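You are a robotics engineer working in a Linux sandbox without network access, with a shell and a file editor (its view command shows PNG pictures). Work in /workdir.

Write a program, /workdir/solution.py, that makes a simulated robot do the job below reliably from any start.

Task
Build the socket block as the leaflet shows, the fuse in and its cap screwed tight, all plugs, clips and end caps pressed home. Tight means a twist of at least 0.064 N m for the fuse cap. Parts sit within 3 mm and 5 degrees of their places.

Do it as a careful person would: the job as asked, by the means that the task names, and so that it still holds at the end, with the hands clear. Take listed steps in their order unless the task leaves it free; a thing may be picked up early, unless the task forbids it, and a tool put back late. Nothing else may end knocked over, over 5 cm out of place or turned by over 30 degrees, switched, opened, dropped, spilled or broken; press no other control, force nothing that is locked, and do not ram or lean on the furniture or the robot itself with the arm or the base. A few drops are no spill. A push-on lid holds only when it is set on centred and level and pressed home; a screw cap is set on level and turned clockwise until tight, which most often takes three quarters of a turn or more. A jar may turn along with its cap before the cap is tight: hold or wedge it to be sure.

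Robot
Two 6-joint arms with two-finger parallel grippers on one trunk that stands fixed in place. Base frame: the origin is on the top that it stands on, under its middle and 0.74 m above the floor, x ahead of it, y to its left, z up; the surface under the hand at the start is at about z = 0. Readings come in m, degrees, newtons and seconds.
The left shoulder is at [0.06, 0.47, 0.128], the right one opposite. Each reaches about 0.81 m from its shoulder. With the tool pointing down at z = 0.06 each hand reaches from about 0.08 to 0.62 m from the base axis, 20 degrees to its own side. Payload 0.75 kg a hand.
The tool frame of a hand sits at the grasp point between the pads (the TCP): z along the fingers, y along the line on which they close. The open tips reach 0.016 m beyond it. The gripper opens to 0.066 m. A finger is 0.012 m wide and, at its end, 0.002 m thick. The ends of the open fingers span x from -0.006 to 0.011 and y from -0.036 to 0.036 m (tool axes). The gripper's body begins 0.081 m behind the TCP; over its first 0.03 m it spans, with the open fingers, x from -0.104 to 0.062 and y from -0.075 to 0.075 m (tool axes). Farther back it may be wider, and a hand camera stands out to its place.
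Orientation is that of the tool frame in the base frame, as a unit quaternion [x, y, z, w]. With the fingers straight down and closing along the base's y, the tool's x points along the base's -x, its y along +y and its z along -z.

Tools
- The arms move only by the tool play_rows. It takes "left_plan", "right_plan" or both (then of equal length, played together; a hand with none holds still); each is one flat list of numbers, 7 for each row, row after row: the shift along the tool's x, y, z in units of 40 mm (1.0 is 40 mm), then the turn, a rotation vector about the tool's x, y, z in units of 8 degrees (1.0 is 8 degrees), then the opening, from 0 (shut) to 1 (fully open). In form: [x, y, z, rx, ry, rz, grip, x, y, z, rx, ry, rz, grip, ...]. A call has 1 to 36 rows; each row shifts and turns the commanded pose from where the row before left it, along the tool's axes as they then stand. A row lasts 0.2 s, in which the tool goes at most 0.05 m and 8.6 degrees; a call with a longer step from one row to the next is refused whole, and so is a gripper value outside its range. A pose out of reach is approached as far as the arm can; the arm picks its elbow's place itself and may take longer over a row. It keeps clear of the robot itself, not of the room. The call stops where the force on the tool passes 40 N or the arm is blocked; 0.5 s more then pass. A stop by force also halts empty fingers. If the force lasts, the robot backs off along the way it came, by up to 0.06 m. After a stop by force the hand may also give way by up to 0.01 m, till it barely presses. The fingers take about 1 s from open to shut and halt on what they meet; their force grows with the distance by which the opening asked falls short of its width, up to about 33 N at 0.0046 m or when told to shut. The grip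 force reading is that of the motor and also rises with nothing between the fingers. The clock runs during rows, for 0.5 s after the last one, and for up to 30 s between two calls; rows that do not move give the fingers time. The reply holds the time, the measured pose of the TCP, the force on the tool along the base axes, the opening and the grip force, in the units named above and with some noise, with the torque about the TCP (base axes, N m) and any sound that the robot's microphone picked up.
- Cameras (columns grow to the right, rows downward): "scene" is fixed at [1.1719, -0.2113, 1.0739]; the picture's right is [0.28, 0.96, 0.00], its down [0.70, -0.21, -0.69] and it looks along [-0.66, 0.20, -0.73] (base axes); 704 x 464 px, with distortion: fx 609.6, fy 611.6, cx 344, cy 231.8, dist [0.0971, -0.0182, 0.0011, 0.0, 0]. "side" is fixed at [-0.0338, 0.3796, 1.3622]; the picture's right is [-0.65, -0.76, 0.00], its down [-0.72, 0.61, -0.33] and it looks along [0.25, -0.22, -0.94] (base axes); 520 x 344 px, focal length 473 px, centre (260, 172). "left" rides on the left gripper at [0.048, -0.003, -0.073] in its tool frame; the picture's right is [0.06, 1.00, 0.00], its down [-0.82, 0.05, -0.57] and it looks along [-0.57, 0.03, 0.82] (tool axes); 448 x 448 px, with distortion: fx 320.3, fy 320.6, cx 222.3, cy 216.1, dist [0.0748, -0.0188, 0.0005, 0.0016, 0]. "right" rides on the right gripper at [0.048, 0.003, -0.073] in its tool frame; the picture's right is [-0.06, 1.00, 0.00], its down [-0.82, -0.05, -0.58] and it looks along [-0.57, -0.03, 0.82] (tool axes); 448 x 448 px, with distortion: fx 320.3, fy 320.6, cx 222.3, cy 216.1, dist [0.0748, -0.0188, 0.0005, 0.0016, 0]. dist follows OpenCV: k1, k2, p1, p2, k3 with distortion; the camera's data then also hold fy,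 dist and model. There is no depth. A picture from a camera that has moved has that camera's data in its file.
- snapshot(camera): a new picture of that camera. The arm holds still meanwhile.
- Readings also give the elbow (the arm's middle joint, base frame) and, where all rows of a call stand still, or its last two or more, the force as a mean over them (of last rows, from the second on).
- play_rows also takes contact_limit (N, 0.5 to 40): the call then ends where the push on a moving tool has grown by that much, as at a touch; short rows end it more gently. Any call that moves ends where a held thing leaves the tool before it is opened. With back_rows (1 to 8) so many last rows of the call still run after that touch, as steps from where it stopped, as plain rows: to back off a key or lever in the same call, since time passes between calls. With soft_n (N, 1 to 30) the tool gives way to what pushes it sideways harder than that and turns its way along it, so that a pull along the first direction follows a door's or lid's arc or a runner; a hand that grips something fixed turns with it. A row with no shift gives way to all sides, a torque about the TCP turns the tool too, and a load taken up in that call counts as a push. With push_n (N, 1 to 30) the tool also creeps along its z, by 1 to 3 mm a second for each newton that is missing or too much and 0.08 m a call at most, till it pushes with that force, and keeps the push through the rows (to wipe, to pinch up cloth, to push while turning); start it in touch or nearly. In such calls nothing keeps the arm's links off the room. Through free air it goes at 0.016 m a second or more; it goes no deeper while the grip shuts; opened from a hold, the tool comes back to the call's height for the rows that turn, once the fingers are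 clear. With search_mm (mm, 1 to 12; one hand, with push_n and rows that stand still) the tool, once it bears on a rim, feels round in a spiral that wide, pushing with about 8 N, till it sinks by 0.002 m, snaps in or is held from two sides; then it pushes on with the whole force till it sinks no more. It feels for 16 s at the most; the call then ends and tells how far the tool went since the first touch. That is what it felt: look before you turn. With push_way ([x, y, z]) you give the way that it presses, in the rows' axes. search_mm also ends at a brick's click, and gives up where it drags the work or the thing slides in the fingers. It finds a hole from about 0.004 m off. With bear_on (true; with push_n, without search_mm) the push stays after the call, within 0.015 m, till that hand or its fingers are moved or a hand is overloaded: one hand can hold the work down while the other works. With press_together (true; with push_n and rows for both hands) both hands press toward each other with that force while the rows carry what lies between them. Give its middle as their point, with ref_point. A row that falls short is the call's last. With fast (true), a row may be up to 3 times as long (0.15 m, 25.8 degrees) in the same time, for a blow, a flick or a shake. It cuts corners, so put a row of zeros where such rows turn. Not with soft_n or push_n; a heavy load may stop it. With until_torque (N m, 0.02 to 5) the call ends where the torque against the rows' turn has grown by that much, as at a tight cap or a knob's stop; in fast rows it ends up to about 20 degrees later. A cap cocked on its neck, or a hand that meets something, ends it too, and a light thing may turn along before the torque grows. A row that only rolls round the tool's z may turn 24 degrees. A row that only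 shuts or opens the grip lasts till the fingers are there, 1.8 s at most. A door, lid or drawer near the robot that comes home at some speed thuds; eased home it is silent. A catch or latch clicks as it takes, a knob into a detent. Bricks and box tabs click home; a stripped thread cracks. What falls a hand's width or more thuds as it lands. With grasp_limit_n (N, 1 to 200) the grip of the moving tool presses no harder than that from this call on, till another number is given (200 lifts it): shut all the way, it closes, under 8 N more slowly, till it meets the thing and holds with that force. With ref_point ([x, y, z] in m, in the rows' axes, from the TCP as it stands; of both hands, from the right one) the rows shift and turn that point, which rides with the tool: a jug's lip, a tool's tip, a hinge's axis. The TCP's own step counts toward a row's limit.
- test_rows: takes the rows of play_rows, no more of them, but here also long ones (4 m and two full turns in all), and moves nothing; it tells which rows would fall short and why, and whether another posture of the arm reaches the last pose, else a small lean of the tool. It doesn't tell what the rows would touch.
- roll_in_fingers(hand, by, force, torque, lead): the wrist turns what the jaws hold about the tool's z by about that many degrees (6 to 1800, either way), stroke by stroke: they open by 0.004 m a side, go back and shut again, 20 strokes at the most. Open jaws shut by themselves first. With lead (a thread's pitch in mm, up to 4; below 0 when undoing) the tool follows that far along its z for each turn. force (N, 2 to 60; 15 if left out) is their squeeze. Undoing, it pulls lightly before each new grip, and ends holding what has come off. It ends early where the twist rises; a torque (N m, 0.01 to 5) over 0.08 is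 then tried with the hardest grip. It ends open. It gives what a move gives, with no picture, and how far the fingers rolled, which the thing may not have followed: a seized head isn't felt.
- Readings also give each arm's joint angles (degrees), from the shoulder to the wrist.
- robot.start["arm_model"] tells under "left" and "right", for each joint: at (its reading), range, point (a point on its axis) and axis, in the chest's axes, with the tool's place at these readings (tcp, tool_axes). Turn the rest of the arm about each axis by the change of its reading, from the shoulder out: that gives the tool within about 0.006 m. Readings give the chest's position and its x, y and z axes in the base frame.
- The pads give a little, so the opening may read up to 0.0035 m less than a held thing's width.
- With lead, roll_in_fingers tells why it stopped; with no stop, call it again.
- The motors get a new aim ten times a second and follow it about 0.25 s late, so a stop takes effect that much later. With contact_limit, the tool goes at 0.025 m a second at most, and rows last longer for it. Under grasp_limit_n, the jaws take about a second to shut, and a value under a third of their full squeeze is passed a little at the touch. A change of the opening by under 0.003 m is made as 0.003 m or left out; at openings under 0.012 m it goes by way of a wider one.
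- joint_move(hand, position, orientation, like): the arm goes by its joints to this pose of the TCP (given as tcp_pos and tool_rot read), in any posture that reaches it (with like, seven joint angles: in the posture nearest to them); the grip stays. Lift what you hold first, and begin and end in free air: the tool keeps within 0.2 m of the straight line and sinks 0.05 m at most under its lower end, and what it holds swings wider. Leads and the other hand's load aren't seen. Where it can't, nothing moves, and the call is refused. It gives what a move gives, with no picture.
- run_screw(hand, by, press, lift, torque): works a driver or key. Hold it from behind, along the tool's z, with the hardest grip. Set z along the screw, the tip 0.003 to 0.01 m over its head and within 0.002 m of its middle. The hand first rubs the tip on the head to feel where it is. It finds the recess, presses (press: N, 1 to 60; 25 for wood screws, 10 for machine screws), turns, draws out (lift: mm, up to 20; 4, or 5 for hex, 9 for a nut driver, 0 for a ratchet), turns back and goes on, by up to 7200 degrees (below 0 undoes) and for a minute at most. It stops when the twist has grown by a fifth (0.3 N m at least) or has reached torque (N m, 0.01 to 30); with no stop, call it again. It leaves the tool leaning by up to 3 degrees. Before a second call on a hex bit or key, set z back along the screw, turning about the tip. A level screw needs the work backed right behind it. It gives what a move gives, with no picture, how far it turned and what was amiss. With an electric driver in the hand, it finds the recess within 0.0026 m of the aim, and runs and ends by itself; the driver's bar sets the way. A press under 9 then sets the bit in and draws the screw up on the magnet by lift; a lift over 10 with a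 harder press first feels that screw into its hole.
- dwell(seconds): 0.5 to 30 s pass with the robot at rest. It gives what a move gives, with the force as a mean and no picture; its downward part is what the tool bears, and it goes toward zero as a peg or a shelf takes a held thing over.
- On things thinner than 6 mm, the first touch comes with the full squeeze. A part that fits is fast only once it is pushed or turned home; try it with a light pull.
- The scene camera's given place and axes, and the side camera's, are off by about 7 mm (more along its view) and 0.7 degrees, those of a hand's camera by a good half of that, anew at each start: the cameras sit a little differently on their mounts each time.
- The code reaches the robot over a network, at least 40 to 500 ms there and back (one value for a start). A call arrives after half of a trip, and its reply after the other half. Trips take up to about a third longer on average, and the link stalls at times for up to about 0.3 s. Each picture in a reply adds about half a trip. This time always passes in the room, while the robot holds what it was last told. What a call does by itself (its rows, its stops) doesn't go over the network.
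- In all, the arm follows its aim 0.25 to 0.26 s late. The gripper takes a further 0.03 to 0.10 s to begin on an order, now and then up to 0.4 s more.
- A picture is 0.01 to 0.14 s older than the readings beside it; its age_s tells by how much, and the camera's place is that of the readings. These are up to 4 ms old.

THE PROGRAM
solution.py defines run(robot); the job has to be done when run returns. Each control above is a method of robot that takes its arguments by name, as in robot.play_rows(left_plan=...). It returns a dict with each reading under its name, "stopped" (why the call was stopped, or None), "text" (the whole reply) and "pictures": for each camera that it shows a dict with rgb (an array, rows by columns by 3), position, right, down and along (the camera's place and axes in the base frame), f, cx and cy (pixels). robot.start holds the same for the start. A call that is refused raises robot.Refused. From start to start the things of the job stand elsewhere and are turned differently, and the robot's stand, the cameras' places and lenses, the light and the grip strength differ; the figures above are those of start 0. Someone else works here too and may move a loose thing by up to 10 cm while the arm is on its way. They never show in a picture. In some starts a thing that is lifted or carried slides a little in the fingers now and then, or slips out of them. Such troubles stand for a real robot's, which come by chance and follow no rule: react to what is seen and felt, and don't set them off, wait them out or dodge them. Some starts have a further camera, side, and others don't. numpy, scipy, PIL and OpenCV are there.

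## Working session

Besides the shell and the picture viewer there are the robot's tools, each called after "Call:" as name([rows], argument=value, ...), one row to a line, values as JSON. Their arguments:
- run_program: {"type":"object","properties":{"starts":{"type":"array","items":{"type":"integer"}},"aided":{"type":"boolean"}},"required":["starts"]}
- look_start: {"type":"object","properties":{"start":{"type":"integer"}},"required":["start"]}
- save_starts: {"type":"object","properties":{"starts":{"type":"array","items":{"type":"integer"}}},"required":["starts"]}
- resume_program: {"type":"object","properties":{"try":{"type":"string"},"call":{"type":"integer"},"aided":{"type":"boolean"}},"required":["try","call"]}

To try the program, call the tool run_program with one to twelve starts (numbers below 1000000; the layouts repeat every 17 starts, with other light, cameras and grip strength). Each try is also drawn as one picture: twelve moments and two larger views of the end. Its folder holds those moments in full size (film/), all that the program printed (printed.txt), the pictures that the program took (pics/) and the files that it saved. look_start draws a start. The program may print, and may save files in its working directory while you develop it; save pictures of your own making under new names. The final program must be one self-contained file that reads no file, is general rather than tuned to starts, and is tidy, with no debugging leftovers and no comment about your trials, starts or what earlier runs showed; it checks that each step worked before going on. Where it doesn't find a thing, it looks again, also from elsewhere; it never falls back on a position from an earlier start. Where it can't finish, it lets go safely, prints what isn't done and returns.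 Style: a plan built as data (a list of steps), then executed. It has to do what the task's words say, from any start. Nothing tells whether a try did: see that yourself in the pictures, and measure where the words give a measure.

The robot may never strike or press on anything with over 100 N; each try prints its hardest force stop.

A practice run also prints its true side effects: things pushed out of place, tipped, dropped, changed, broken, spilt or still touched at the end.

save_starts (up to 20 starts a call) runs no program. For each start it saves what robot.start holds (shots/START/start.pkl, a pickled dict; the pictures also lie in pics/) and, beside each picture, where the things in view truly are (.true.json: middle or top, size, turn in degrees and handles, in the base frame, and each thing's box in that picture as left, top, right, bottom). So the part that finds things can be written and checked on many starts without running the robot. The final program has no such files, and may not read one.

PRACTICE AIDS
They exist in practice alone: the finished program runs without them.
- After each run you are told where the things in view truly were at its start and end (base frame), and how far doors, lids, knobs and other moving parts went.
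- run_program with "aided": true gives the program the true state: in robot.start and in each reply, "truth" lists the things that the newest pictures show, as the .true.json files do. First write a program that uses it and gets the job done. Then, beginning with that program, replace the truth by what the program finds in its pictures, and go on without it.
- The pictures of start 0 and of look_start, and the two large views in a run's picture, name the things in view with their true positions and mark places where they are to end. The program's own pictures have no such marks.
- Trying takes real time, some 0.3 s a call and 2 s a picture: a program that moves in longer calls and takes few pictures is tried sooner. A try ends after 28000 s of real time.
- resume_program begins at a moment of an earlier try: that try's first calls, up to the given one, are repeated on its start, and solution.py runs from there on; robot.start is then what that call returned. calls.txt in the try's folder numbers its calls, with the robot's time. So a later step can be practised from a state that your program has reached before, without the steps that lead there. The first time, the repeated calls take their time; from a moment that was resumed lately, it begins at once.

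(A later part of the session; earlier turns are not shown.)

```bash
cd /workdir; cat src/f_arm.py; cat tmp/build.py; cat tmp/ed.py
```

```text
# ---------------------------------------------------------------- one arm

OPEN = 66.0


def read_pose(reply, hand):
    return pose(Rotation.from_quat(reply[hand + "_tool_rot"]).as_matrix(), 1000 * np.array(reply[hand + "_tcp_pos"], float))


class Arm:
    """Drives one arm in joint space, against the play that friction gives each joint."""
    PLAY = np.array([0.12, 0.7, 0.4, 0.13, 0.2, 0.13])
    PLAY_PER_LOAD = np.array([0, 0.05, 0, 0, 0, 0])
    SAG, SAG_PER_LOAD = np.array([0, 1.0, 0, 0, 0, 0]), np.array([0, -0.22, 0, 0, 0, 0])
    STIFFNESS = np.array([0.75, 4.6, 3.96, 0.175, 0.65, 0.18])
    WAIST = 76.2

    def __init__(self, robot, hand, calibration):
        start = robot.start
        self.robot, self.hand, self.calibration = robot, hand, calibration
        self.index, self.side = HANDS.index(hand), 1 if hand == "left" else -1
        self.chain = Chain(start["arm_model"][hand], pose(np.array(start["chest axes"], float).T,
                                                          1000 * np.array(start["chest position"], float)))
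        self.limits = self.chain.limits + (6, -6)
        self.limits[0], self.limits[2, 0], self.limits[4, 0] = (2 - self.WAIST, self.WAIST - 2), 14, 14
        self.sounds, self.partner = collections.Counter(), None
        self.note(start)
        self.command, self.opening = self.reading, OPEN
        self.centre, self.slack = np.zeros(6), self.PLAY
        view = View(start["pictures"][hand])
        self.given_mount = inv(self.reading) @ view.read
        self.mount = find_mount(view, self.given_mount, self.width).T
        self.held = None
        self.parked = self.adrift = False

    def take(self, reply):
        self.note(reply)
        self.partner.note(reply)

    def note(self, reply):
        self.reply = reply
        self.sounds.update(re.findall("snap|pop|crack", str(reply.get("heard"))))
        self.reading = read_pose(reply, self.hand)
        self.q = self.chain.inverse(self.reading)
        self.width = 1000 * reply[self.hand + "_width"]

    @property
    def tool(self):
        return self.place(self.q)

    @property
    def load(self):
        """The pose of the part in the hand."""
        return self.tool @ inv(self.held.grasp)

    def place(self, q):
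        return self.calibration.place(self, q)

    def solve(self, T):
        """The joint readings for a true pose of the tool; NaN where the arm cannot take it."""
        q = self.calibration.solve(self, T)
        inside = ((q > self.limits[:, 0]) & (q < self.limits[:, 1])).all(-1) & self.chain.allows(q)
        return np.where(inside[..., None], q, np.nan)

    def offset(self, q, way):
        """How far the joints' aim must lie from q for them to get there going this way."""
        loads = self.chain.loads(q)
        return self.centre + self.SAG + self.SAG_PER_LOAD * loads + way * (self.slack + self.PLAY_PER_LOAD * np.abs(loads))

    def send(self, commands, **options):
        """Plays commanded poses, one row each; returns why the robot stopped, or None."""
        rows, poses, last = [], [], self.command
        for T in commands:
            step = gap(T, last)
            count = max(1, int(np.ceil(max(norm(step[:3]) / 48, norm(step[3:]) / 8.3))))
            for goal in [moved(last, step * (k + 1) / count) for k in range(count)]:
                local = inv(last) @ goal
                rows.append([*local[:3, 3] / 40, *logv(local) / 8, self.opening / OPEN])
                poses.append(goal)
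                last = goal
        for k in range(0, len(rows), 36):
            plan = [float(v) for row in rows[k:k + 36] for v in row]
            self.take(self.robot.play_rows(**{self.hand + "_plan": plan}, **options))
            self.command = poses[k:k + 36][-1]
            stopped = self.reply["stopped"] or next((key for key in self.reply if "out of reach" in key), None)
            if stopped:
                log("STOPPED", self.hand, stopped)
                self.lose_aim()
            self.check_hold("left the tool" in str(stopped))
            self.partner.check_hold()
            if stopped:
                return stopped
        return None

    def check_hold(self, gone=False):
        """Raises if a part has left the shut fingers."""
        part = self.held
        if part is not None and self.opening == 0 and (gone or self.width < 0.55 * 2 * part.kind.half.min()):
            part.lose(self.load)
            self.held = None
            raise Slip(f"the {part.name} slipped out of the {self.hand} hand")

    def lose_aim(self):
        """Notes that the robot may have changed the aims of both arms by itself."""
        for arm in (self, self.partner):
            arm.command, arm.adrift, arm.centre = arm.reading, True, np.zeros(6)

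    def regain_aim(self):
        """Tells the robot its aim outright; for free air only."""
        T = self.chain.forward(self.q + self.offset(self.q, 0))[0]
        with contextlib.suppress(self.robot.Refused):
            self.take(self.robot.joint_move(hand=self.hand, position=(T[:3, 3] / 1000).tolist(), like=self.reply[self.hand + "_joint angles"],
                                            orientation=Rotation.from_matrix(T[:3, :3]).as_quat().tolist()))
            self.command, self.adrift = T, False

    def follow(self, path, still=0, force=None, against_play=1):
        """Takes the joints along a path, pressing with a force in newtons if one is given.

        against_play tells which joints are helped over their friction. After a move through free air the
        joints' offsets are measured anew.
        """
        commands, anchor = [], self.q
        for q in path:
            anchor = np.clip(anchor, q - 0.12, q + 0.12)
            way = against_play * (q - anchor) / 0.12
            aim = q + self.offset(q, way) + (0 if force is None else self.lead(q, force))
            aim[0] = np.clip(aim[0], -self.WAIST, self.WAIST)
            commands.append(self.chain.forward(aim)[0])
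        self.parked = False
        stopped = self.send(commands + commands[-1:] * still)
        note(way=way, force=force, goal=path[-1])
        if force is None and not stopped:
            error = np.clip(path[-1] - self.q, -1, 1)
            self.centre = np.clip(0.95 * self.centre + 0.6 * error, -1.3, 1.3)
            self.slack = np.clip(self.slack + 0.06 * way * error, 0.5 * self.PLAY, 2 * self.PLAY)
        return stopped

    def lead(self, q, force):
        """How far the joints' aim must lie ahead of them for the tool to press with this force."""
        local = self.calibration.base[:3, :3].T @ force
        return np.degrees(self.chain.jacobian(q)[:3].T @ local) / 1000 / self.STIFFNESS

    def grip(self, opening, **options):
        self.opening = float(np.clip(opening, 12.5, OPEN)) if opening else 0.0
        self.send([self.command], **options)

    def spaced(self, stops, pace=40.0, twist=8.0):
        """Joint angles along straight joint moves through the stops, at most pace apart."""
        path = []
        for a, b in zip(stops, stops[1:]):
            T = self.chain.forward(np.linspace(a, b, 7))[0]
            steps = np.array([gap(B, A) for A, B in zip(T, T[1:])])
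            count = 6 * max(np.linalg.norm(steps[:, :3], axis=1).max() / pace, np.linalg.norm(steps[:, 3:], axis=1).max() / twist)
            path += list(np.linspace(a, b, int(count) + 2)[1:])

    def line(self, T, pace=10.0):
        """Joint angles along a straight move of the tool, as far as the arm reaches."""
        start = self.tool
        step = gap(T, start)
        count = int(max(norm(step[:3]) / pace, norm(step[3:]) / 5)) + 1
        path = self.calibration.solve(self, np.array([moved(start, step * (k + 1) / count) for k in range(count)]))
        path = path[np.cumsum(~(path[:, 2] > 8)) == 0]
        return path if len(path) else np.array([self.q])

    def settle(self, T, tolerance=0.6, tries=5, slack=(1, 1, 1)):
        """Brings the tool onto T by small corrections, unless something holds it back; slack widens the tolerance by axis."""
        before = np.inf
        for k in range(tries):
            error = gap(T, self.tool)
            if max(norm(error[:3] / slack), 0.5 * norm(error[3:])) < tolerance * (1 + 0.15 * k):
                break
            if k > 1 and norm(error[:3]) > max(2.5, 0.8 * before) and error[:3] @ last[:3] > 0.8 * before ** 2:
                log("  BLOCKED", self.hand, error, self.reply[self.hand + "_ft_force"])
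                self.centre = np.zeros(6)
                self.relax()
                return False
            before, last = norm(error[:3]), error
            self.follow(self.line(T, 40))
        return True

    def relax(self):
        self.follow([self.q], force=np.zeros(3))

    def solids(self, q=None):
        """The gripper and the forearm as obstacles."""
        q = self.q if q is None else q
        T = self.place(q)
        base = self.calibration.frames(self.calibration.state[self.index])[0]
        points = apply(base, self.chain.forward(q)[1])
        out = [solid.at(T) for solid in make_gripper(round(self.width))]
        for a, b in ((points[1], points[2]), (points[2], points[4])):
            out.append(Solid(corners((-45, -45, -40), (45, 45, norm(b - a) + 30))).at(pose(axes(b - a, np.cross(EZ, b - a)), a)))
        return out

    def snap(self):
        """A picture from the hand camera, with the fingers masked, and the joint readings that go with it."""
        reply = self.robot.snapshot(camera=self.hand)
        view = View(reply["pictures"][self.hand])
        view.blockers = [] if self.partner.parked else [(Hand(self.partner.width), self.partner.tool)]
        view.arm, view.q, view.opening = self, self.chain.inverse(view.read @ inv(self.given_mount)), self.width
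        view.mask_fingers(self.mount, self.width)
        self.q = view.q
        return view
import sys,glob
s=''.join(open(f).read() for f in sorted(glob.glob('/workdir/src/*.py')))
for n in sys.argv[1:]: s+='\n\n'+open('/workdir/tmp/'+n).read()
open('/workdir/solution.py','w').write(s); compile(s,'solution.py','exec')
def sub(p,*pairs):
    p='/workdir/'+p; s=open(p).read()
    for a,b in pairs:
        assert s.count(a)==1,(p,a,s.count(a)); s=s.replace(a,b)
    open(p,'w').write(s)
def between(p,a,b,new):
    p='/workdir/'+p; s=open(p).read(); assert s.count(a)==1,(p,a,s.count(a)); i=s.index(a); j=s.index(b,i+1) if b else len(s)
    open(p,'w').write(s[:i]+new+s[j:])
import glob
def rep(a,b):
    fs=[f for f in glob.glob('/workdir/src/*.py') if a in open(f).read()]
    assert len(fs)==1,(a,fs); sub(fs[0][9:],(a,b))
def span(a,b,new):
    fs=[f for f in glob.glob('/workdir/src/*.py') if a in open(f).read()]
    assert len(fs)==1,(a,fs); between(fs[0][9:],a,b,new)
```

```bash
cd /workdir; cat src/k_job.py
```

```text
# ---------------------------------------------------------------- the job

NEEDS = {"press": Needs(8, 58), "slide": Needs(25, 52), "drop": Needs(45, 30), "screw": Needs(4, 40)}


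class Step(collections.namedtuple("Step", "action part carrier place aside clear", defaults=(0.0, 12.0))):
    """One step: place is the part's final pose in its carrier's frame; it comes from clear above, and from aside along the rail."""

    @property
    def key(self):
        return self.part, self.place[1, 3]


def seat(x, y, z, yaw):
    return shift(x, y, z) @ turn(EZ, yaw)


MODULES = ("switch module", "white outlet", "grey outlet", "red outlet", "charger module", "data module")
PLAN = [
    Step("press", "end cap", "rail", seat(0, 160.3, 33.9, 90), 2.5, 14),
    *(Step("slide", name, "rail", seat(0, 126 - 50 * k, 38, -90)) for k, name in enumerate(MODULES)),
    Step("press", "end cap", "rail", seat(0, -160.3, 33.9, 90), -2.5, 14),
    Step("drop", "fuse", "switch module", seat(10.2, 0, 20, 0)),
    Step("screw", "fuse cap", "switch module", seat(10.2, 0, 30, 0)),
    Step("press", "clip", "rail", seat(47, 75, 27.9, 90)),
    Step("press", "clip", "rail", seat(47, -75, 27.9, 90)),
    Step("press", "outlet tester", "white outlet", seat(0, 0, 41, 90)),
    Step("press", "plug timer", "grey outlet", seat(0, 0, 37.1, 90)),
    Step("press", "phone charger", "red outlet", seat(0, 0, 38.8, 90)),
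    Step("press", "purple stick", "charger module", seat(-12, 0, 40, 90)),
    Step("press", "pink stick", "charger module", seat(12, 0, 36.8, 90)),
    Step("press", "teal stick", "data module", seat(-12, 0, 38.6, 90)),
    Step("press", "white stick", "data module", seat(12, 0, 42.7, 90)),
]
# The parts, in the order in which they are easiest to tell from one another.
KIT = ("red outlet", "charger module", "data module", "outlet tester", "switch module", "white outlet", "grey outlet", "plug timer", "end cap",
       "end cap", "phone charger", "teal stick", "pink stick", "purple stick", "white stick", "clip", "clip", "fuse cap", "fuse")
TRACK, MOUTH = seat(0, 0, 38, -90), -175.1
ON_TRACK, IN_SEAT = spread(1.0, 2.0, 0.3, 0.3, 0.3, 1.2), spread(1.5, 1.5, 2.5, 2, 2, 2)
MISSES = np.stack(np.meshgrid(np.arange(-4, 4.1, 0.2), np.arange(-4, 4.1, 0.2), indexing="ij"), -1)
CAP_GRASP = pose(DOWN, (0, 0, 14.2)) @ shift(x=-1.5)
# The twist in N m that the wrist must read for the cap to count as tight, the joint's own friction included.
TIGHT = 0.11
WIGGLE = np.array([(0, 0, 0, 1.5 * np.cos(a), 0.6 * np.sin(a), 1.5 * np.sin(a)) for a in np.arange(8) * np.pi / 2] + [np.zeros(6)])


def alike(kind, T):
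    """The poses that are the same as T to this kind of part."""
    return [T @ turn(EZ, spin) @ pose(S) for S in kind.same for spin in (range(0, 360, 30) if kind.is_round else (0,))]


def nearest(kind, T, other):
    """The pose that is the same as T to this kind of part, and turned most like another."""
    T = min(alike(kind, T), key=lambda A: norm(gap(A, other)[3:]))
    return T @ turn(EZ, heading((inv(T) @ other)[:3, 0])) if kind.is_round else T


class Job(Hands):
    """The steps of the leaflet. Each action looks how far its step has got, and does what is left."""

    def __init__(self, robot):
        super().__init__(robot)
        self.parts = [Part(name) for name in KIT]
        self.named("fuse").T = shift(*FUSE_HOLDER, BOARD_TOP + 18)
        self.chosen, self.excused = {}, 0

    def named(self, name):
        return next((part for part in self.parts if part.name == name), None)

    def home(self, step):
        return (self.rail if step.carrier == "rail" else self.named(step.carrier).T) @ step.place

    def choose(self, step):
        """The part for a step: of the loose ones of its kind, the one that is easiest to bring."""
        if step.key not in self.chosen:
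            parts = [part for part in self.parts if part.name == step.part and part not in self.chosen.values()]
            goals = alike(parts[0].kind, self.home(step))
            costs = [1e3 if part.T is None or len(parts) == 1 else Planner(self, part, goals, NEEDS[step.action]).plan()[0] for part in parts]
            self.chosen[step.key] = parts[int(np.argmin(costs))]
            self.chosen[step.key].carrier = self.named(step.carrier)
        return self.chosen[step.key]

    def error(self, step):
        """How far a step's part is from its home: across, in height, and in turn; and the whole step to it."""
        part = self.choose(step)
        error = gap(part.T, nearest(part.kind, self.home(step), part.T))
        return norm(error[:2]), error[2], norm(error[3:]), error

    def recall(self, step):
        """The step's part; one that was lost is searched for, and may turn out to be in its place."""
        part = self.choose(step)
        if part.T is None and self.holder(part) is None:
            self.observe(part)
            across, height, turned, error = self.error(step)
            if part.kind.stands:
                part.placed = abs(error[0]) < 3.5 and abs(height) < 3 and turned < 8 and MOUTH < part.T[1, 3] < 135
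            else:
                part.placed = across < 3.5 and height < 0.65 * part.kind.tip and turned < 12
        return part

    def refit(self, part, views):
        """Fits a part that sits in the block to pictures; returns whether they show it."""
        if part.kind.stands:
            cov, starts = ON_TRACK, [self.rail @ shift(y=(inv(self.rail) @ part.T)[1, 3] + y) @ TRACK for y in (0, -3.5, 3.5, -7, 7)]
        else:
            cov, starts = IN_SEAT, [shift(0, y, z) @ part.T for y, z in ((0, 0), (0, 4), (0, -4), (3, 0), (-3, 0))]
        evidences, blockers = self.evidence(part, views)
        found = max((Sighting(part.kind, T, evidences, blockers, (6, 4, 3, 2), cov).node for T in starts), key=lambda n: n.support - 0.4 * n.expected)
        log("measure", part.name, gap(found.T, part.T), f"edges {found.share:.2f}/{found.expected:.0f}", "at", (inv(self.rail) @ found.T)[:3, 3], f"{heading(found.T[:3, 0]):.1f}", "rail", gap(self.rail, np.eye(4))[[0, 1, 5]])
        shots("measure", views, [(part.kind.shape, found.T)])
        if found.share < 0.62:
            return False
        change = found.T @ inv(part.T)
        for other in self.resting():
            if other is part or other.placed and other.carrier is part:
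                other.T = change @ other.T
        return True

    def measure(self, part):
        """Looks at a part that sits in the block, from more sides if need be; returns whether it is there."""
        for views in self.circle(part.T[:3, 3], 190, (-50, 50, 0, 110)):
            if len(views) > 1 and self.refit(part, views):
                return True
        return False

    def check(self, step):
        """Measures how far a placed part is from its home, and raises if it is not there."""
        part = self.choose(step)
        if not self.measure(part):
            part.lose(part.T)
            raise Trouble(f"the {part.name} is not in its place")
        log("RESULT", part.name, part.snapped, self.error(step)[3])
        return self.error(step)

    def aim(self, step):
        """Brings a part over its home and measures it there with both cameras; returns the arm and the part's goal."""
        part = self.choose(step)
        if part.carrier and self.holder(part) is None:
            self.measure(part.carrier)
        for _ in range(3):
            arm, goal = self.fetch(part, alike(part.kind, self.home(step)), NEEDS[step.action])
            self.carry(arm, shift(z=part.kind.tip + step.clear) @ goal)
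            views = self.watch(arm)
            self.inspect(arm, views, exact=True)
            if part.carrier:
                self.refit(part.carrier, views)
            goal = nearest(part.kind, self.home(step), arm.load)
            if norm(gap(goal, arm.load)[3:]) < 25 and not np.isnan(arm.solve(goal @ part.grasp)).any():
                return arm, goal
        raise Trouble(f"the {part.name} does not come to lie right in a hand")

    def enter(self, arm, T, forces, aside=0.0):
        """Feels for the opening over the tool's pose T, and raises if there is none; the part comes down from aside."""
        chance, part, snaps = np.exp(-0.5 * (MISSES ** 2).sum(-1) / 0.8 ** 2), arm.held, arm.sounds["snap"]
        depth = part.kind.tip
        arm.follow(arm.line(shift(0, aside, gap(arm.tool, T)[2]) @ T, 10))
        arm.follow(arm.line(shift(0, aside, depth + 3) @ T, 10))
        for _ in range(10):
            best = np.unravel_index(cv2.GaussianBlur(chance, (0, 0), 3).argmax(), chance.shape)
            rim = shift(*MISSES[best], depth) @ T
            if not arm.settle(shift(z=1.8) @ rim, 0.4, 6, (1, 1, 3)):
                break
            log("  hover", MISSES[best], gap(arm.tool, shift(z=depth) @ T))
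            for k, force in enumerate(forces):
                arm.follow([arm.solve(shift(z=min(gap(arm.tool, rim)[2], 0.5) - 1.5) @ rim)], force=-force * EZ)
                error = gap(arm.tool, shift(z=depth) @ T)
                log("  feel", force, error, arm.reply[arm.hand + "_ft_force"])
                if error[2] < -max(2.8, 0.3 * depth * (not part.kind.is_round)) or arm.sounds["snap"] > snaps:
                    return
                if k >= 3 and error[2] > -1.5:
                    break
            chance *= 1 - 0.85 * np.exp(-0.5 * ((MISSES - error[:2]) ** 2).sum(-1) / 0.6 ** 2)
            arm.follow(arm.line(shift(z=2.5 - error[2]) @ arm.tool), force=np.zeros(3))
        part.leads *= 0.3
        raise Trouble(f"the {part.name} finds no way into its place")

    def push(self, arm, T, snaps):
        """Presses straight down to the tool's pose T, harder wherever it sticks, until more than these snaps are heard."""
        T, force, relief = pose(T, (*arm.tool[:2, 3], T[2, 3])), 13.0, np.zeros(3)
        for _ in range(16):
            before = gap(arm.tool, T)
            if arm.sounds["snap"] > snaps or force > 37 or before[2] < -3 or norm(before[:2]) > 4:
                break
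            q = arm.solve(shift(z=before[2]) @ T)
            if arm.follow(q + WIGGLE if force > 26 else [q], 1, relief - force * EZ, np.array([1, 0, 0, 1, 1, 1])):
                break
            felt = self.calibration.base[:3, :3] @ arm.reply[arm.hand + "_ft_force"]
            log("  push", force, gap(arm.tool, T), felt, relief[:2], f"bend {q[2]:.0f}")
            relief += 0.6 * felt * (1, 1, 0) * (norm(felt) > 29) * np.clip(1 - 6 / norm(felt[:2]), 0, 1)
            force += 3.3 * (before[2] - gap(arm.tool, T)[2] < 2)
        arm.relax()
        return arm.sounds["snap"] > snaps

    def tamp(self, step):
        """Presses a part that stands in its place home with the shut fingertips; returns whether it snapped."""
        part = self.choose(step)
        top = part.T[:3, 3] + part.kind.shape.hi[:, 2].max() * EZ
        tools = np.array([pose(rot(EZ, yaw) @ DOWN, top) @ shift(-PAD_MIDDLE, 0, -TIP) for yaw in range(0, 360, 15)])
        ends = shift(z=-max(self.error(step)[1], 0)) @ tools
        room = room_of(ends, np.zeros(len(ends)), 0.0, self.obstacles(but=[part]))
        q = np.array([arm.solve(shift(z=20) @ tools) for arm in self.arms])
        cost = posture_cost(q) + strain(q, NEEDS["press"]) + np.where(room > 0.5, 0.5 * np.maximum(6 - room, 0), np.inf)
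        if not np.isfinite(cost.min()):
            raise Trouble(f"no hand can press the {part.name} home")
        a, k = np.unravel_index(cost.argmin(), cost.shape)
        arm, snaps = self.arms[a], self.arms[a].sounds["snap"]
        self.park(arm.partner)
        arm.grip(0)
        self.travel(arm, q[a, k], 2)
        self.glance(arm)
        arm.follow(arm.line(shift(z=3) @ tools[k]))
        arm.settle(shift(z=2) @ tools[k], 0.5, 5, (1, 1, 3))
        arm.follow(arm.line(shift(z=-0.5) @ tools[k]), force=-3 * EZ)
        log("tamp", part.name, arm.hand, gap(arm.tool, tools[k]))
        snapped = self.push(arm, ends[k], snaps)
        part.T = shift(z=min(gap(arm.tool, tools[k])[2], 0)) @ part.T
        self.withdraw(arm)
        return snapped

    def press(self, step):
        part = self.recall(step)
        if not part.placed:
            arm, goal = self.aim(step)
            snaps = arm.sounds["snap"]
            self.enter(arm, goal @ part.grasp, (0, 2, 4, 7, 10, 13), step.aside)
            part.snapped = part.fast = self.push(arm, goal @ part.grasp, snaps)
            log("pressed", part.name, part.snapped, gap(arm.load, goal))
            if not part.snapped:
                self.inspect(arm, [self.glance(a) for a in (arm, arm.partner) if not a.parked], exact=True)
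                log("seen", gap(arm.load, goal))
                if gap(arm.load, goal)[2] > 0.72 * part.kind.tip or norm(gap(arm.load, goal)[:2]) > 5:
                    raise Trouble(f"the {part.name} does not go in")
            part.placed = True
            self.release(arm)
        for _ in range(3):
            across, height, turned, _ = self.check(step)
            if part.carrier and across > 2 and self.measure(part.carrier):
                across, height, turned, _ = self.check(step)
            if across > 4 or turned > 15:
                break
            if part.fast and height < 2.2:
                return
            part.snapped |= self.tamp(step)
            part.fast = part.snapped or self.error(step)[1] < 1.2
        part.placed = part.snapped = part.fast = False
        raise Trouble(f"the {part.name} does not go home")

    def drop(self, step):
        part = self.recall(step)
        if not part.placed:
            arm, goal = self.aim(step)
            T = goal @ part.grasp
            self.enter(arm, T, (0, 1, 2, 3, 3, 3))
            for force in (1, 2, 3, 4):
                if gap(arm.tool, T)[2] > 2:
                    arm.follow(arm.line(T, 4), force=-force * EZ)
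                    log("  sink", force, gap(arm.tool, T))
            part.placed = True
            self.release(arm)
            part.T = goal
        self.measure(part.carrier)
        across, height, _, _ = self.check(step)
        if across > 2.5 or height > 3:
            part.placed = False
            raise Trouble(f"the {part.name} is not down in its holder")

    def orbit(self, arm, home, degrees, force=None):
        """Turns the tool clockwise round the cap's axis; returns the twist that the wrist is left with, in N m."""
        part = arm.held
        P = shift(z=max(arm.load[2, 3] - home[2, 3] - 0.5 * (force is not None), -0.5)) @ nearest(part.kind, home, arm.load)
        tools = [P @ turn(EZ, -a) @ part.grasp for a in np.linspace(0, degrees, int(abs(degrees) / 7) + 2)[1:]]
        if arm.follow(self.calibration.solve(arm, np.array(tools)), 2, force):
            raise Trouble(f"the {arm.hand} hand met something")
        return -arm.reading[:3, 2] @ arm.reply[arm.hand + "_moment"]

    def stroke(self, arm, home, way):
        """Turns the cap as far as the wrist rolls, clockwise if way is 1, and grips it anew; returns whether it was tight."""
        part, twists = arm.held, []
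        while way * arm.q[5] < 118:
            twists.append(self.orbit(arm, home, 40 * way, -2 * EZ))
        log("stroke", np.array(twists), gap(arm.load, home)[:3], arm.reply[arm.hand + "_gripper_force"])
        if len(twists) > 4 and np.mean(twists[-5:]) > TIGHT:
            return True
        arm.relax()
        P = shift(z=np.clip(arm.load[2, 3] - home[2, 3], 0, 3)) @ nearest(part.kind, home, arm.tool @ inv(CAP_GRASP))
        arm.grip(arm.width + 9)
        part.grasp = CAP_GRASP
        arm.follow(arm.line(P @ CAP_GRASP))
        self.orbit(arm, home, -150 * way - arm.q[5])
        P = pose(nearest(part.kind, home, arm.load), P[:3, 3])
        arm.settle(P @ CAP_GRASP, 0.6)
        arm.grip(0, grasp_limit_n=30)
        part.grasp = pinched(part.kind, inv(P) @ arm.tool)
        return False

    def set_on(self, step):
        """Sets the cap level on its neck; returns the arm that holds it."""
        arm, goal = self.aim(step)
        T = goal @ arm.held.grasp
        arm.follow(arm.line(shift(z=9) @ T, 5))
        arm.settle(shift(z=7) @ T, 0.4, 8, (1, 1, 3))
        for force in (0, 2, 4):
            arm.follow(arm.line(T, 3), force=-force * EZ)
        log("set on", gap(arm.load, goal))
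        if gap(arm.load, goal)[2] > 6:
            arm.held.leads *= 0.3
            raise Trouble(f"the {arm.held.name} does not go on its neck")
        arm.held.placed = True
        return arm

    def screw(self, step):
        part = self.recall(step)
        if not part.fast:
            arm = self.retake(part, part.T, NEEDS["screw"]) if part.placed else self.set_on(step)
            arm.grip(0, grasp_limit_n=30)
            part.fast = any(self.stroke(arm, self.home(step), 1) for _ in range(8))
            if not part.fast:
                for _ in range(5):
                    self.stroke(arm, self.home(step), -1)
                part.placed = False
                raise Trouble(f"the {part.name} does not get tight")
            arm.relax()
            self.release(arm)
            part.T = self.home(step)
            self.measure(part.carrier)
        across, height, _, _ = self.check(step)
        if across > 3 or height > 2.2:
            part.fast = False
            raise Trouble(f"the {part.name} is not down on its neck")

    def retake(self, part, goal, needs, later=None):
        """Takes a part that sits in the block in a grasp that serves up to the goal; returns the arm."""
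        cost, arm, grasp = Planner(self, part, [goal], needs, later).direct()
        log("direct", cost, arm.hand)
        if not np.isfinite(cost):
            raise Trouble(f"no hand can take hold of the {part.name}")
        self.take(arm, part, grasp)
        return arm

    def along(self, arm):
        """Where the module in the hand is, across the rail and along it."""
        return (inv(self.rail) @ arm.load)[:2, 3]

    def on_rail(self, arm, x, y, z=-0.5):
        return self.rail @ shift(x, y, z) @ TRACK @ arm.held.grasp

    def advance(self, arm, x, y, force):
        """Slides the module in the hand over the floor of the rail; returns by how much it lags."""
        way = np.sign(y - self.along(arm)[1])
        stopped = arm.follow(arm.line(self.on_rail(arm, x, y), 7), 1, way * force * EY - 1.5 * EZ)
        log("  slide to", round(y, 1), round(x, 1), force, gap(arm.tool, self.on_rail(arm, x, y, 0)), arm.reply[arm.hand + "_ft_force"])
        if stopped or gap(arm.tool, self.on_rail(arm, x, y, 0))[2] > 4:
            raise Trouble(f"the {arm.held.name} is jammed")
        return way * (y - self.along(arm)[1])

    def regrasp(self, arm):
        """Lets the module lie down flat on the pad, and takes it anew."""
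        part = arm.held
        arm.relax()
        arm.grip(arm.width + 6)
        level = self.rail @ shift(*self.along(arm)) @ turn(EZ, heading((inv(self.rail) @ arm.load)[:3, 1])) @ TRACK
        found = Sighting(part.kind, level, *self.evidence(part, [self.glance(arm)]), (8, 5, 3, 2), spread(2, 2, 0.1, 0.1, 0.1, 2))
        arm.grip(0)
        before, part.grasp = part.grasp, pinched(part.kind, inv(found.T) @ arm.tool)
        log("regrasp", found, gap(inv(part.grasp), inv(before)), f"width {arm.width:.1f}", "rail", gap(self.rail, np.eye(4))[[0, 1, 5]], f"bend {arm.q[2]:.0f}")

    def thread(self, arm):
        """Feels for the way under the rail's lips, and raises if there is none."""
        offsets, part = MISSES[:, 0, 0], arm.held
        chance = np.exp(-0.5 * (offsets / 0.8) ** 2)
        for _ in range(10):
            x = offsets[np.convolve(chance, np.hanning(9), "same").argmax()]
            arm.follow(arm.line(self.on_rail(arm, x, MOUTH - 3.5, 2)))
            arm.settle(self.on_rail(arm, x, MOUTH - 3.5, 1.5), 0.35, 6, (1, 3, 3))
            for force in (0.5, 2, 3):
                if gap(arm.tool, self.on_rail(arm, x, MOUTH, 0))[2] > 0.3:
                    arm.follow(arm.line(self.on_rail(arm, x, MOUTH - 3, -1)), force=-force * EZ)
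            tried = self.along(arm)[0]
            log("  on pad", round(x, 1), gap(arm.tool, self.on_rail(arm, 0, MOUTH, 0)))
            if self.advance(arm, x, MOUTH + 6, 0.5) < 4.5 and self.advance(arm, x, MOUTH + 11, 1) < 5:
                return
            chance *= 1 - 0.85 * np.exp(-0.5 * ((offsets - tried) / 0.45) ** 2)
            self.advance(arm, self.along(arm)[0], MOUTH - 4, 0.5)
        part.placed = self.along(arm)[1] > MOUTH
        self.release(arm)
        raise Trouble(f"the {part.name} does not go under the rail's lips")

    def shove(self, arm, end):
        """Slides the module in the hand along the rail, as far towards the end as the arm goes with ease, and lets it go."""
        stops = np.linspace(self.along(arm)[1], end, 60)
        tools = np.array([self.on_rail(arm, 0, y) for y in stops])
        bends = np.nan_to_num(arm.solve(np.array([tools, tools @ shift(z=-30)]))[..., 2]).min(0)
        end = end if bends.min() > min(28, bends[0] - 2) else stops[np.cumsum(bends < min(34, bends[0] - 1)) == 0][-1]
        force = 1.0
        while force < 4.3 and self.along(arm)[1] < end - 0.8:
            here = self.along(arm)[1]
            lag = self.advance(arm, 0, min(end, here + 25), force)
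            force += 0.7 * (lag > 3.5 or end - here < 4.5)
        arm.relax()
        self.release(arm)

    def slide(self, step):
        part, end = self.recall(step), step.place[1, 3]
        for _ in range(6):
            if part.placed:
                lag = -self.check(step)[3][1]
                if lag < 1.7:
                    return
                arm = self.retake(part, shift(y=min(lag, 60)) @ part.T, NEEDS["slide"], self.home(step))
            else:
                arm, entry = self.fetch(part, [self.rail @ shift(y=MOUTH - 9) @ TRACK], NEEDS["slide"], self.home(step))
                self.lower(arm, entry)
                part.placed = True
                self.regrasp(arm)
            if self.along(arm)[1] < MOUTH + 1:
                self.thread(arm)
            self.shove(arm, end)
        raise Trouble(f"the {part.name} does not slide home")

    def recover(self):
        """Lifts the hands clear after a step went wrong; what is in its place is let go first."""
        for arm in sorted(self.arms, key=lambda a: -a.tool[2, 3]):
            if arm.held is not None and arm.held.placed:
                self.release(arm)
            elif not arm.parked and arm.tool[2, 3] < 130:
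                arm.follow(arm.line(shift(z=30) @ arm.tool, 6), force=np.zeros(3))

    def perform(self, step):
        """Tries a step until it is done; returns what stands in its way if it cannot be."""
        failures, trouble = 0, None
        for _ in range(20):
            try:
                if trouble:
                    self.recover()
                    holder = self.holder(self.choose(step))
                    if holder and failures in (3, 5):
                        self.set_aside(holder)
                getattr(self, step.action)(step)
                return None
            except (Trouble, ValueError, self.robot.Refused) as caught:
                log("TROUBLE", repr(caught), "" if isinstance(caught, Trouble) else __import__("traceback").format_exc())
                trouble = caught
                failures += not isinstance(caught, Slip)
            if failures == 7:
                break
        return trouble

    def popped(self):
        """How many more parts have been heard to come out than to snap back in."""
        sounds = self.arms[0].sounds
        return sum(part.snapped for part in self.parts) - (sounds["snap"] - sounds["pop"]) - self.excused

    def mend(self, done):
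        """Presses parts home again after one was heard to come out, the likeliest first."""
        pressed = [step for step in done[::-1] if step.action == "press"]
        for step in sorted(pressed, key=lambda s: s is not done[-1] and s.part != "end cap"):
            if self.popped() > 0:
                log("MEND", step.part, self.popped())
                self.choose(step).fast = False
                self.perform(step)
        self.excused += self.popped()
```

```bash
cd /workdir; cat src/j_hands.py
```

```text
# ---------------------------------------------------------------- handling parts

SNUG = spread(0.8, 0.8, 0.5, 0.7, 0.7, 1.2)
HELD, SLID = spread(1.2, 0.6, 1.0, 0.4, 1.2, 0.4), spread(4, 0.6, 4, 0.5, 8, 0.5)
# Where a fit of a grasp starts: its spread, its penalty, and its shifts and its pitch in the tool's frame.
GRIP_GUESSES = [(HELD, 0, x, 0, 0) for x in (0, 2, -2)] + [(SLID, 4, *start) for start in (
    (0, 0, 0), (4, 0, 0), (-4, 0, 0), (0, 5, 0), (0, -4, 0), (0, 0, 12), (0, 0, -12))]


class Hands(Cell):
    """Finds, takes, passes and leaves parts."""

    def watcher(self, point):
        return self.arms[int(point[1] < self.calibration.base[1, 3])]

    def circle(self, point, distance, asides):
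        """Yields a growing list of pictures of a place, taken from these sides."""
        arm = self.watcher(point)
        self.park(arm.partner)
        bearing = heading(apply(self.calibration.base, arm.chain.shoulder) - point)
        views = []
        for aside in asides:
            view = self.look(arm, point, distance, bearing + aside)
            if view is not None:
                views.append(self.develop(self.locate(view)))
                yield views

    def look_round(self, point, distance, asides):
        views = list(self.circle(point, distance, asides))
        return views[-1] if views else []

    def evidence(self, part, views):
        """What the pictures say of a part, and what may hide it."""
        known = self.bodies([part])
        return [Evidence(view, part.kind.colour, known) for view in views], [*known, (BOARD, np.eye(4)), (RAIL, self.rail)]

    def confirm(self, part):
        """Looks closely at where a loose part should be; returns whether it is there."""
        found = None
        for views in self.circle(part.T[:3, 3], 190, (-50, 50, 150, -130)):
            if len(views) > 1:
                evidences, blockers = self.evidence(part, views)
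                found = identify(part.kind, part.T, evidences, blockers, np.minimum(part.leads, 1.3 * SURE))
                if found.quality < 1.9:
                    other = search(part.kind, views, self.bodies([part]))
                    found = other if other and other.quality > found.quality + 0.1 else found
                log("confirm", part.name, gap(found.T, part.T), found)
                if found.quality < 1.2 or found.quality > 1.9 and is_sure(found.leads):
                    break
        shots("confirm", views, [(part.kind.shape, found.T)])
        if found is None or found.quality < 1.45:
            return False
        part.T, part.leads = found.T, found.leads
        return True

    def observe(self, part):
        """Brings the pose of a loose part up to date, and searches for it if it is gone."""
        if part.T is not None:
            if self.confirm(part):
                return
            part.lose(part.T)
        if part.last is not None:
            views = self.look_round(part.last * (1, 1, 0), 330, (-70, 70, 180))
            found = search(part.kind, views, self.bodies())
            log("wide look", part.name, found)
            part.T = found.T if found and found.quality > 1.3 else None
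            if part.T is not None and self.confirm(part):
                return
        self.find_loose()
        if part.T is None or not self.confirm(part):
            raise Trouble(f"the {part.name} is nowhere to be seen")

    def find_loose(self):
        loose = [part for part in self.parts if not part.placed and part.name != "fuse"]
        for part in loose:
            part.T, part.leads = None, 0 * part.leads
        self.find_all(loose, self.survey())

    def carry(self, arm, T):
        """Takes the part in the hand to a pose through free air."""
        self.travel(arm, arm.solve(T @ arm.held.grasp))

    def fit_in_hand(self, part, P, tool, views):
        """The merit and the node of the best pose near P for a part between the fingers of the tool."""
        pad, into_world = apply(tool, (PAD_MIDDLE, 0, 8)), np.kron(np.eye(2), tool[:3, :3])
        blockers, rated = self.bodies([part]), []
        for cov, penalty, x, z, pitch in GRIP_GUESSES:
            start = tool @ moved(inv(tool) @ P, np.array([x, 0, z, 0, pitch, 0]))
            node = Node(start, carried(into_world @ cov @ into_world.T, pad, P[:3, 3]), P)
            fit([(view, Node(view.pose), part.kind.shape, node) for view in views], (10, 7, 4, 2) if penalty else (6, 4, 3, 2), blockers)
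            error = gap(node.T, P)
            merit = node.support - 0.4 * node.expected - 0.5 * error @ node.info @ error - penalty
            if part.kind.mark is not None:
                merit += 60 * sum(mark_contrast(part.kind, node.T, view, blockers) for view in views)
            rated.append((merit, node))
        return max(rated, key=lambda pair: pair[0])

    def inspect(self, arm, views, exact=False):
        """Fits the grasp to pictures, the first from the hand's own camera, trying each way round that is still in doubt.

        Unless it is to be exact, a grasp is only changed where the part has clearly slid.
        """
        part, kind = arm.held, arm.held.kind
        tool = views[0].pose @ inv(arm.mount)
        P, width = tool @ inv(part.grasp), width_of(kind, part.grasp)
        fits = []
        for R, lead in zip(kind.lookalikes, part.leads):
            if abs(width_of(kind, R.T @ part.grasp[:3, :3]) - width) > 1.5:
                fits.append((-np.inf, None))
            else:
                fits.append(self.fit_in_hand(part, P @ pose(R), tool, views) if lead < SURE else fits[0])
        best, part.leads = weigh(kind, np.array([merit for merit, _ in fits]) - part.leads)
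        node = fits[best][1]
        change = gap(node.T, P)
        if exact or max(norm(change[:3]), norm(change[3:])) > 3:
            part.grasp = inv(node.T) @ (arm.tool if exact else tool)
        log("inspect", len(views), part.name, gap(inv(tool) @ node.T, inv(tool) @ P), f"share {node.share:.2f} of {node.expected:.0f}", f"lead {np.min(part.leads[1:], initial=99):.0f}", f"width {arm.width:.1f}", *[v.node for v in views])
        shots("inspect", views, [(kind.shape, node.T)])

    def watch(self, arm):
        """Pictures of the part in this hand from its own camera and, where it finds a place, from the other."""
        other, shape, P = arm.partner, arm.held.kind.shape, arm.load
        own = unit(P[:3, 3] - (arm.tool @ arm.mount)[:3, 3])
        blockers, rated = [(shape, P), (Hand(arm.width), arm.tool), *self.bodies([arm.held])], []
        for distance in (190, 260, 330):
            for q in self.sights(other, P[:3, 3] - 10 * EZ, distance, (10, 22, 34, 46, 58))[0]:
                eye = (other.place(q) @ other.mount)[:3, 3]
                points, weight, _ = shape.facing(apply(inv(P), eye))
                shown = weight @ ~hidden(apply(P, points), eye, blockers) / weight.sum()
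                rated.append((0.5 * posture_cost(q) + 3 * (own @ unit(P[:3, 3] - eye)) ** 2 - 4 * shown + distance / 100, q))
        side = self.look_from(other, [q for _, q in sorted(rated, key=lambda pair: pair[0])])
        sides = [] if side is None else [self.develop(self.locate(side))]
        return [self.glance(arm), *sides]

    def glance(self, arm):
        return self.develop(self.locate(arm.snap()))

    def sweep_for(self, arm, part, T, width):
        """How far beyond the part's sides the fingers had best open at this pose of the tool."""
        solids = self.obstacles(arm, [part])
        for sweep in (7.0, 5.5, 4.0, 3.2):
            if room_of(T[None], np.array([width]), sweep, solids, False)[0] > 0.45 * sweep:
                return min(sweep, (OPEN - width) / 2)
        return NARROW

    def close_on(self, arm, part, P, grasp, sweep):
        """Slips the open fingers over a part at pose P and shuts them; returns the grasp."""
        T, width = P @ grasp, width_of(part.kind, grasp)
        body = apply(inv(grasp), part.kind.skin)
        mouth = T @ shift(z=min(body[np.abs(body[:, 0] - PAD_MIDDLE) < 12, 2].min() - TIP - 3, -6))
        arm.follow(arm.line(mouth, 20))
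        if arm.settle(mouth, min(0.3 * sweep, 1.0), slack=1 + 2 * np.abs(T[:3, 2])):
            arm.follow(arm.line(T, 8))
            arm.settle(T, 1.0, 3)
        error = gap(T, arm.tool)
        log("at grasp", part.name, error, "sweep", sweep, f"width {arm.width:.1f}")
        if norm(error[:3]) < 3.5:
            arm.grip(0, grasp_limit_n=12 if part.name == "fuse" else 200)
            log("closed", f"{arm.width:.1f} of {width:.1f}", gap(T, arm.tool))
            if -3.5 < arm.width - width < 1.5:
                return pinched(part.kind, inv(P) @ arm.tool)
            arm.grip(width + 2 * sweep)
        part.failures.append(grasp)
        self.withdraw(arm)
        raise Trouble(f"the {arm.hand} hand did not get the {part.name}")

    def withdraw(self, arm, distance=45):
        arm.follow(arm.line(arm.tool @ shift(z=-distance), 12))

    def take(self, arm, part, grasp):
        """Shuts the fingers on a resting part."""
        self.park(arm.partner)
        T, width = part.T @ grasp, width_of(part.kind, grasp)
        sweep = self.sweep_for(arm, part, T, width)
        arm.opening = max(width + 2 * sweep, 12.5)
        self.travel(arm, next(q for q in (arm.solve(T @ shift(z=-back)) for back in (55, 45, 35, 0)) if not np.isnan(q).any()), 2)
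        view = self.glance(arm)
        found = Sighting(part.kind, part.T, *self.evidence(part, [view]), cov=SNUG)
        log("before grasp", part.name, gap(found.T, part.T), found, view.node)
        shots("before", [view], [(part.kind.shape, found.T)])
        if found.quality < 1.0 and found.node.expected > 12:
            raise Trouble(f"the {part.name} is no longer where it was")
        part.grasp = self.close_on(arm, part, found.T, grasp, sweep)
        part.last, part.T, arm.held = part.T[:3, 3], None, part

    def pick(self, arm, part, grasp):
        self.take(arm, part, grasp)
        for rise in (max(25, 75 - apply(arm.load, part.kind.skin)[:, 2].min()), part.kind.tip + 22):
            if not np.isnan(arm.solve(shift(z=rise) @ arm.tool)).any():
                break
        arm.follow(arm.line(shift(z=rise) @ arm.tool, 10), 1)
        self.inspect(arm, [self.glance(arm)])

    def release(self, arm):
        """Opens the fingers and draws them off the part."""
        part = arm.held
        part.T = arm.load
        arm.grip(arm.width + 1 + 2 * self.sweep_for(arm, part, arm.tool, width_of(part.kind, part.grasp)))
        arm.held = None
        self.withdraw(arm)

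    def lower(self, arm, T, height=12):
        """Sets the part in the hand down at a pose."""
        self.carry(arm, shift(z=height + 18) @ T)
        self.inspect(arm, [self.glance(arm)])
        T = T @ arm.held.grasp
        arm.follow(arm.line(shift(z=2.5) @ T, 12))
        arm.settle(shift(z=2.5) @ T, 0.6, slack=(1, 1, 2.5))
        for force in (0, 2, 4):
            if force == 0 or gap(arm.tool, T)[2] > 0.5:
                arm.follow(arm.line(shift(z=-0.5) @ T), force=-force * EZ)
        log("lowered", arm.held.name, gap(arm.tool, T))

    def put(self, arm, T):
        part = arm.held
        self.park(arm.partner)
        self.lower(arm, T)
        self.release(arm)
        flat = resting(part.kind, part.T)
        part.T = part.T if flat is None else flat

    def meet(self, holder, place, T):
        """Brings the held part to a place in the air, and the other tool to the pose T in the part's frame."""
        other = holder.partner
        self.park(other)
        self.carry(holder, place)
        self.inspect(holder, [self.glance(holder)])
        self.travel(other, other.solve(holder.load @ T), 2)
        return self.glance(other)

    def hand_over(self, giver, grasp, place):
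        taker, part = giver.partner, giver.held
        width = width_of(part.kind, grasp)
        taker.opening = min(width + 2 * (NARROW + 2), OPEN)
        view = self.meet(giver, place, grasp @ shift(z=-60))
        expected = giver.load
        tries = [Node(shift(*offset) @ expected, spread(2, 2, 2, 1.2, 1.2, 1.2), expected) for offset in (np.zeros(3), *3 * view.pose[:3, :2].T, *-3 * view.pose[:3, :2].T)]
        for node in tries:
            fit([(view, Node(view.pose), part.kind.shape, node)], (6, 4, 3, 2))
        seen = max(tries, key=lambda n: n.support - 0.4 * n.expected - norm(gap(n.T, expected)[:3]))
        log("hand over", part.name, gap(seen.T, expected), f"share {seen.share:.2f} of {seen.expected:.0f}", view.node, [round(float(n.share), 2) for n in tries])
        shots("pass", [view], [(part.kind.shape, seen.T)])
        correction = inv(expected) @ seen.T if seen.share > 0.45 else np.eye(4)
        self.close_on(taker, part, expected @ correction, grasp, NARROW + 2)
        grasp = pinched(part.kind, inv(giver.load @ correction) @ taker.tool)
        giver.grip(giver.width + 1 + 2 * (NARROW + 1))
        part.grasp, giver.held, taker.held = grasp, None, part
        self.withdraw(giver, 55)
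        self.park(giver)
        self.inspect(taker, [self.glance(taker)])

    def holder(self, part):
        return next((arm for arm in self.arms if arm.held is part), None)

    def set_aside(self, arm):
        """Puts the part in the hand down as it hangs, on a free place of the table."""
        part, solids = arm.held, self.obstacles()
        self.park(arm.partner)
        height = arm.load[2, 3] - apply(arm.load, part.kind.skin)[:, 2].min()
        places = np.array([pose(rot(EZ, yaw) @ arm.load[:3, :3], (x, y, height + level + 1)) for x, level in ((-160, 0), (-78, BOARD_TOP))
                           for y in range(-300, 301, 50) for yaw in range(0, 360, 30)])
        q = arm.solve(places @ part.grasp)
        cost = posture_cost(q) + posture_cost(arm.solve(shift(z=30) @ places @ part.grasp)) + np.abs(places[:, 1, 3]) / 150
        cost += 0.2 * np.maximum(40 - clearance(places[:, :3, 3] + 30 * EZ, solids, 40), 0)
        for k in np.argsort(cost)[:60]:
            if np.isfinite(cost[k]) and self.room(arm, q[k], solids) > 0.5:
                self.lower(arm, places[k])
                self.release(arm)
                part.lose(part.T)
                return
        raise Trouble(f"no place to put the {part.name} down")

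    def fetch(self, part, goals, needs, later=None):
        """Gets the part into a hand in which it can go to one of the goals; returns that arm and that goal."""
        for _ in range(9):
            if self.holder(part) is None:
                self.observe(part)
            cost, moves = Planner(self, part, goals, needs, later).plan()
            log("plan", part.name, f"{cost:.1f}", [(what, arm.hand, round(angle_between((T @ G)[:3, 2], -EZ))) for what, arm, G, T in moves])
            if not moves and self.holder(part):
                self.set_aside(self.holder(part))
                continue
            if not moves:
                raise Trouble(f"no way to take the {part.name} to its place")
            what, arm, grasp, T = moves[0]
            if what == "fit":
                self.park(arm.partner)
                return arm, T
            if what == "pick":
                self.pick(arm, part, grasp)
            elif what == "put":
                self.put(arm, T)
            else:
                self.hand_over(arm, grasp, T)
        raise Trouble(f"the {part.name} does not come to lie right in a hand")
```

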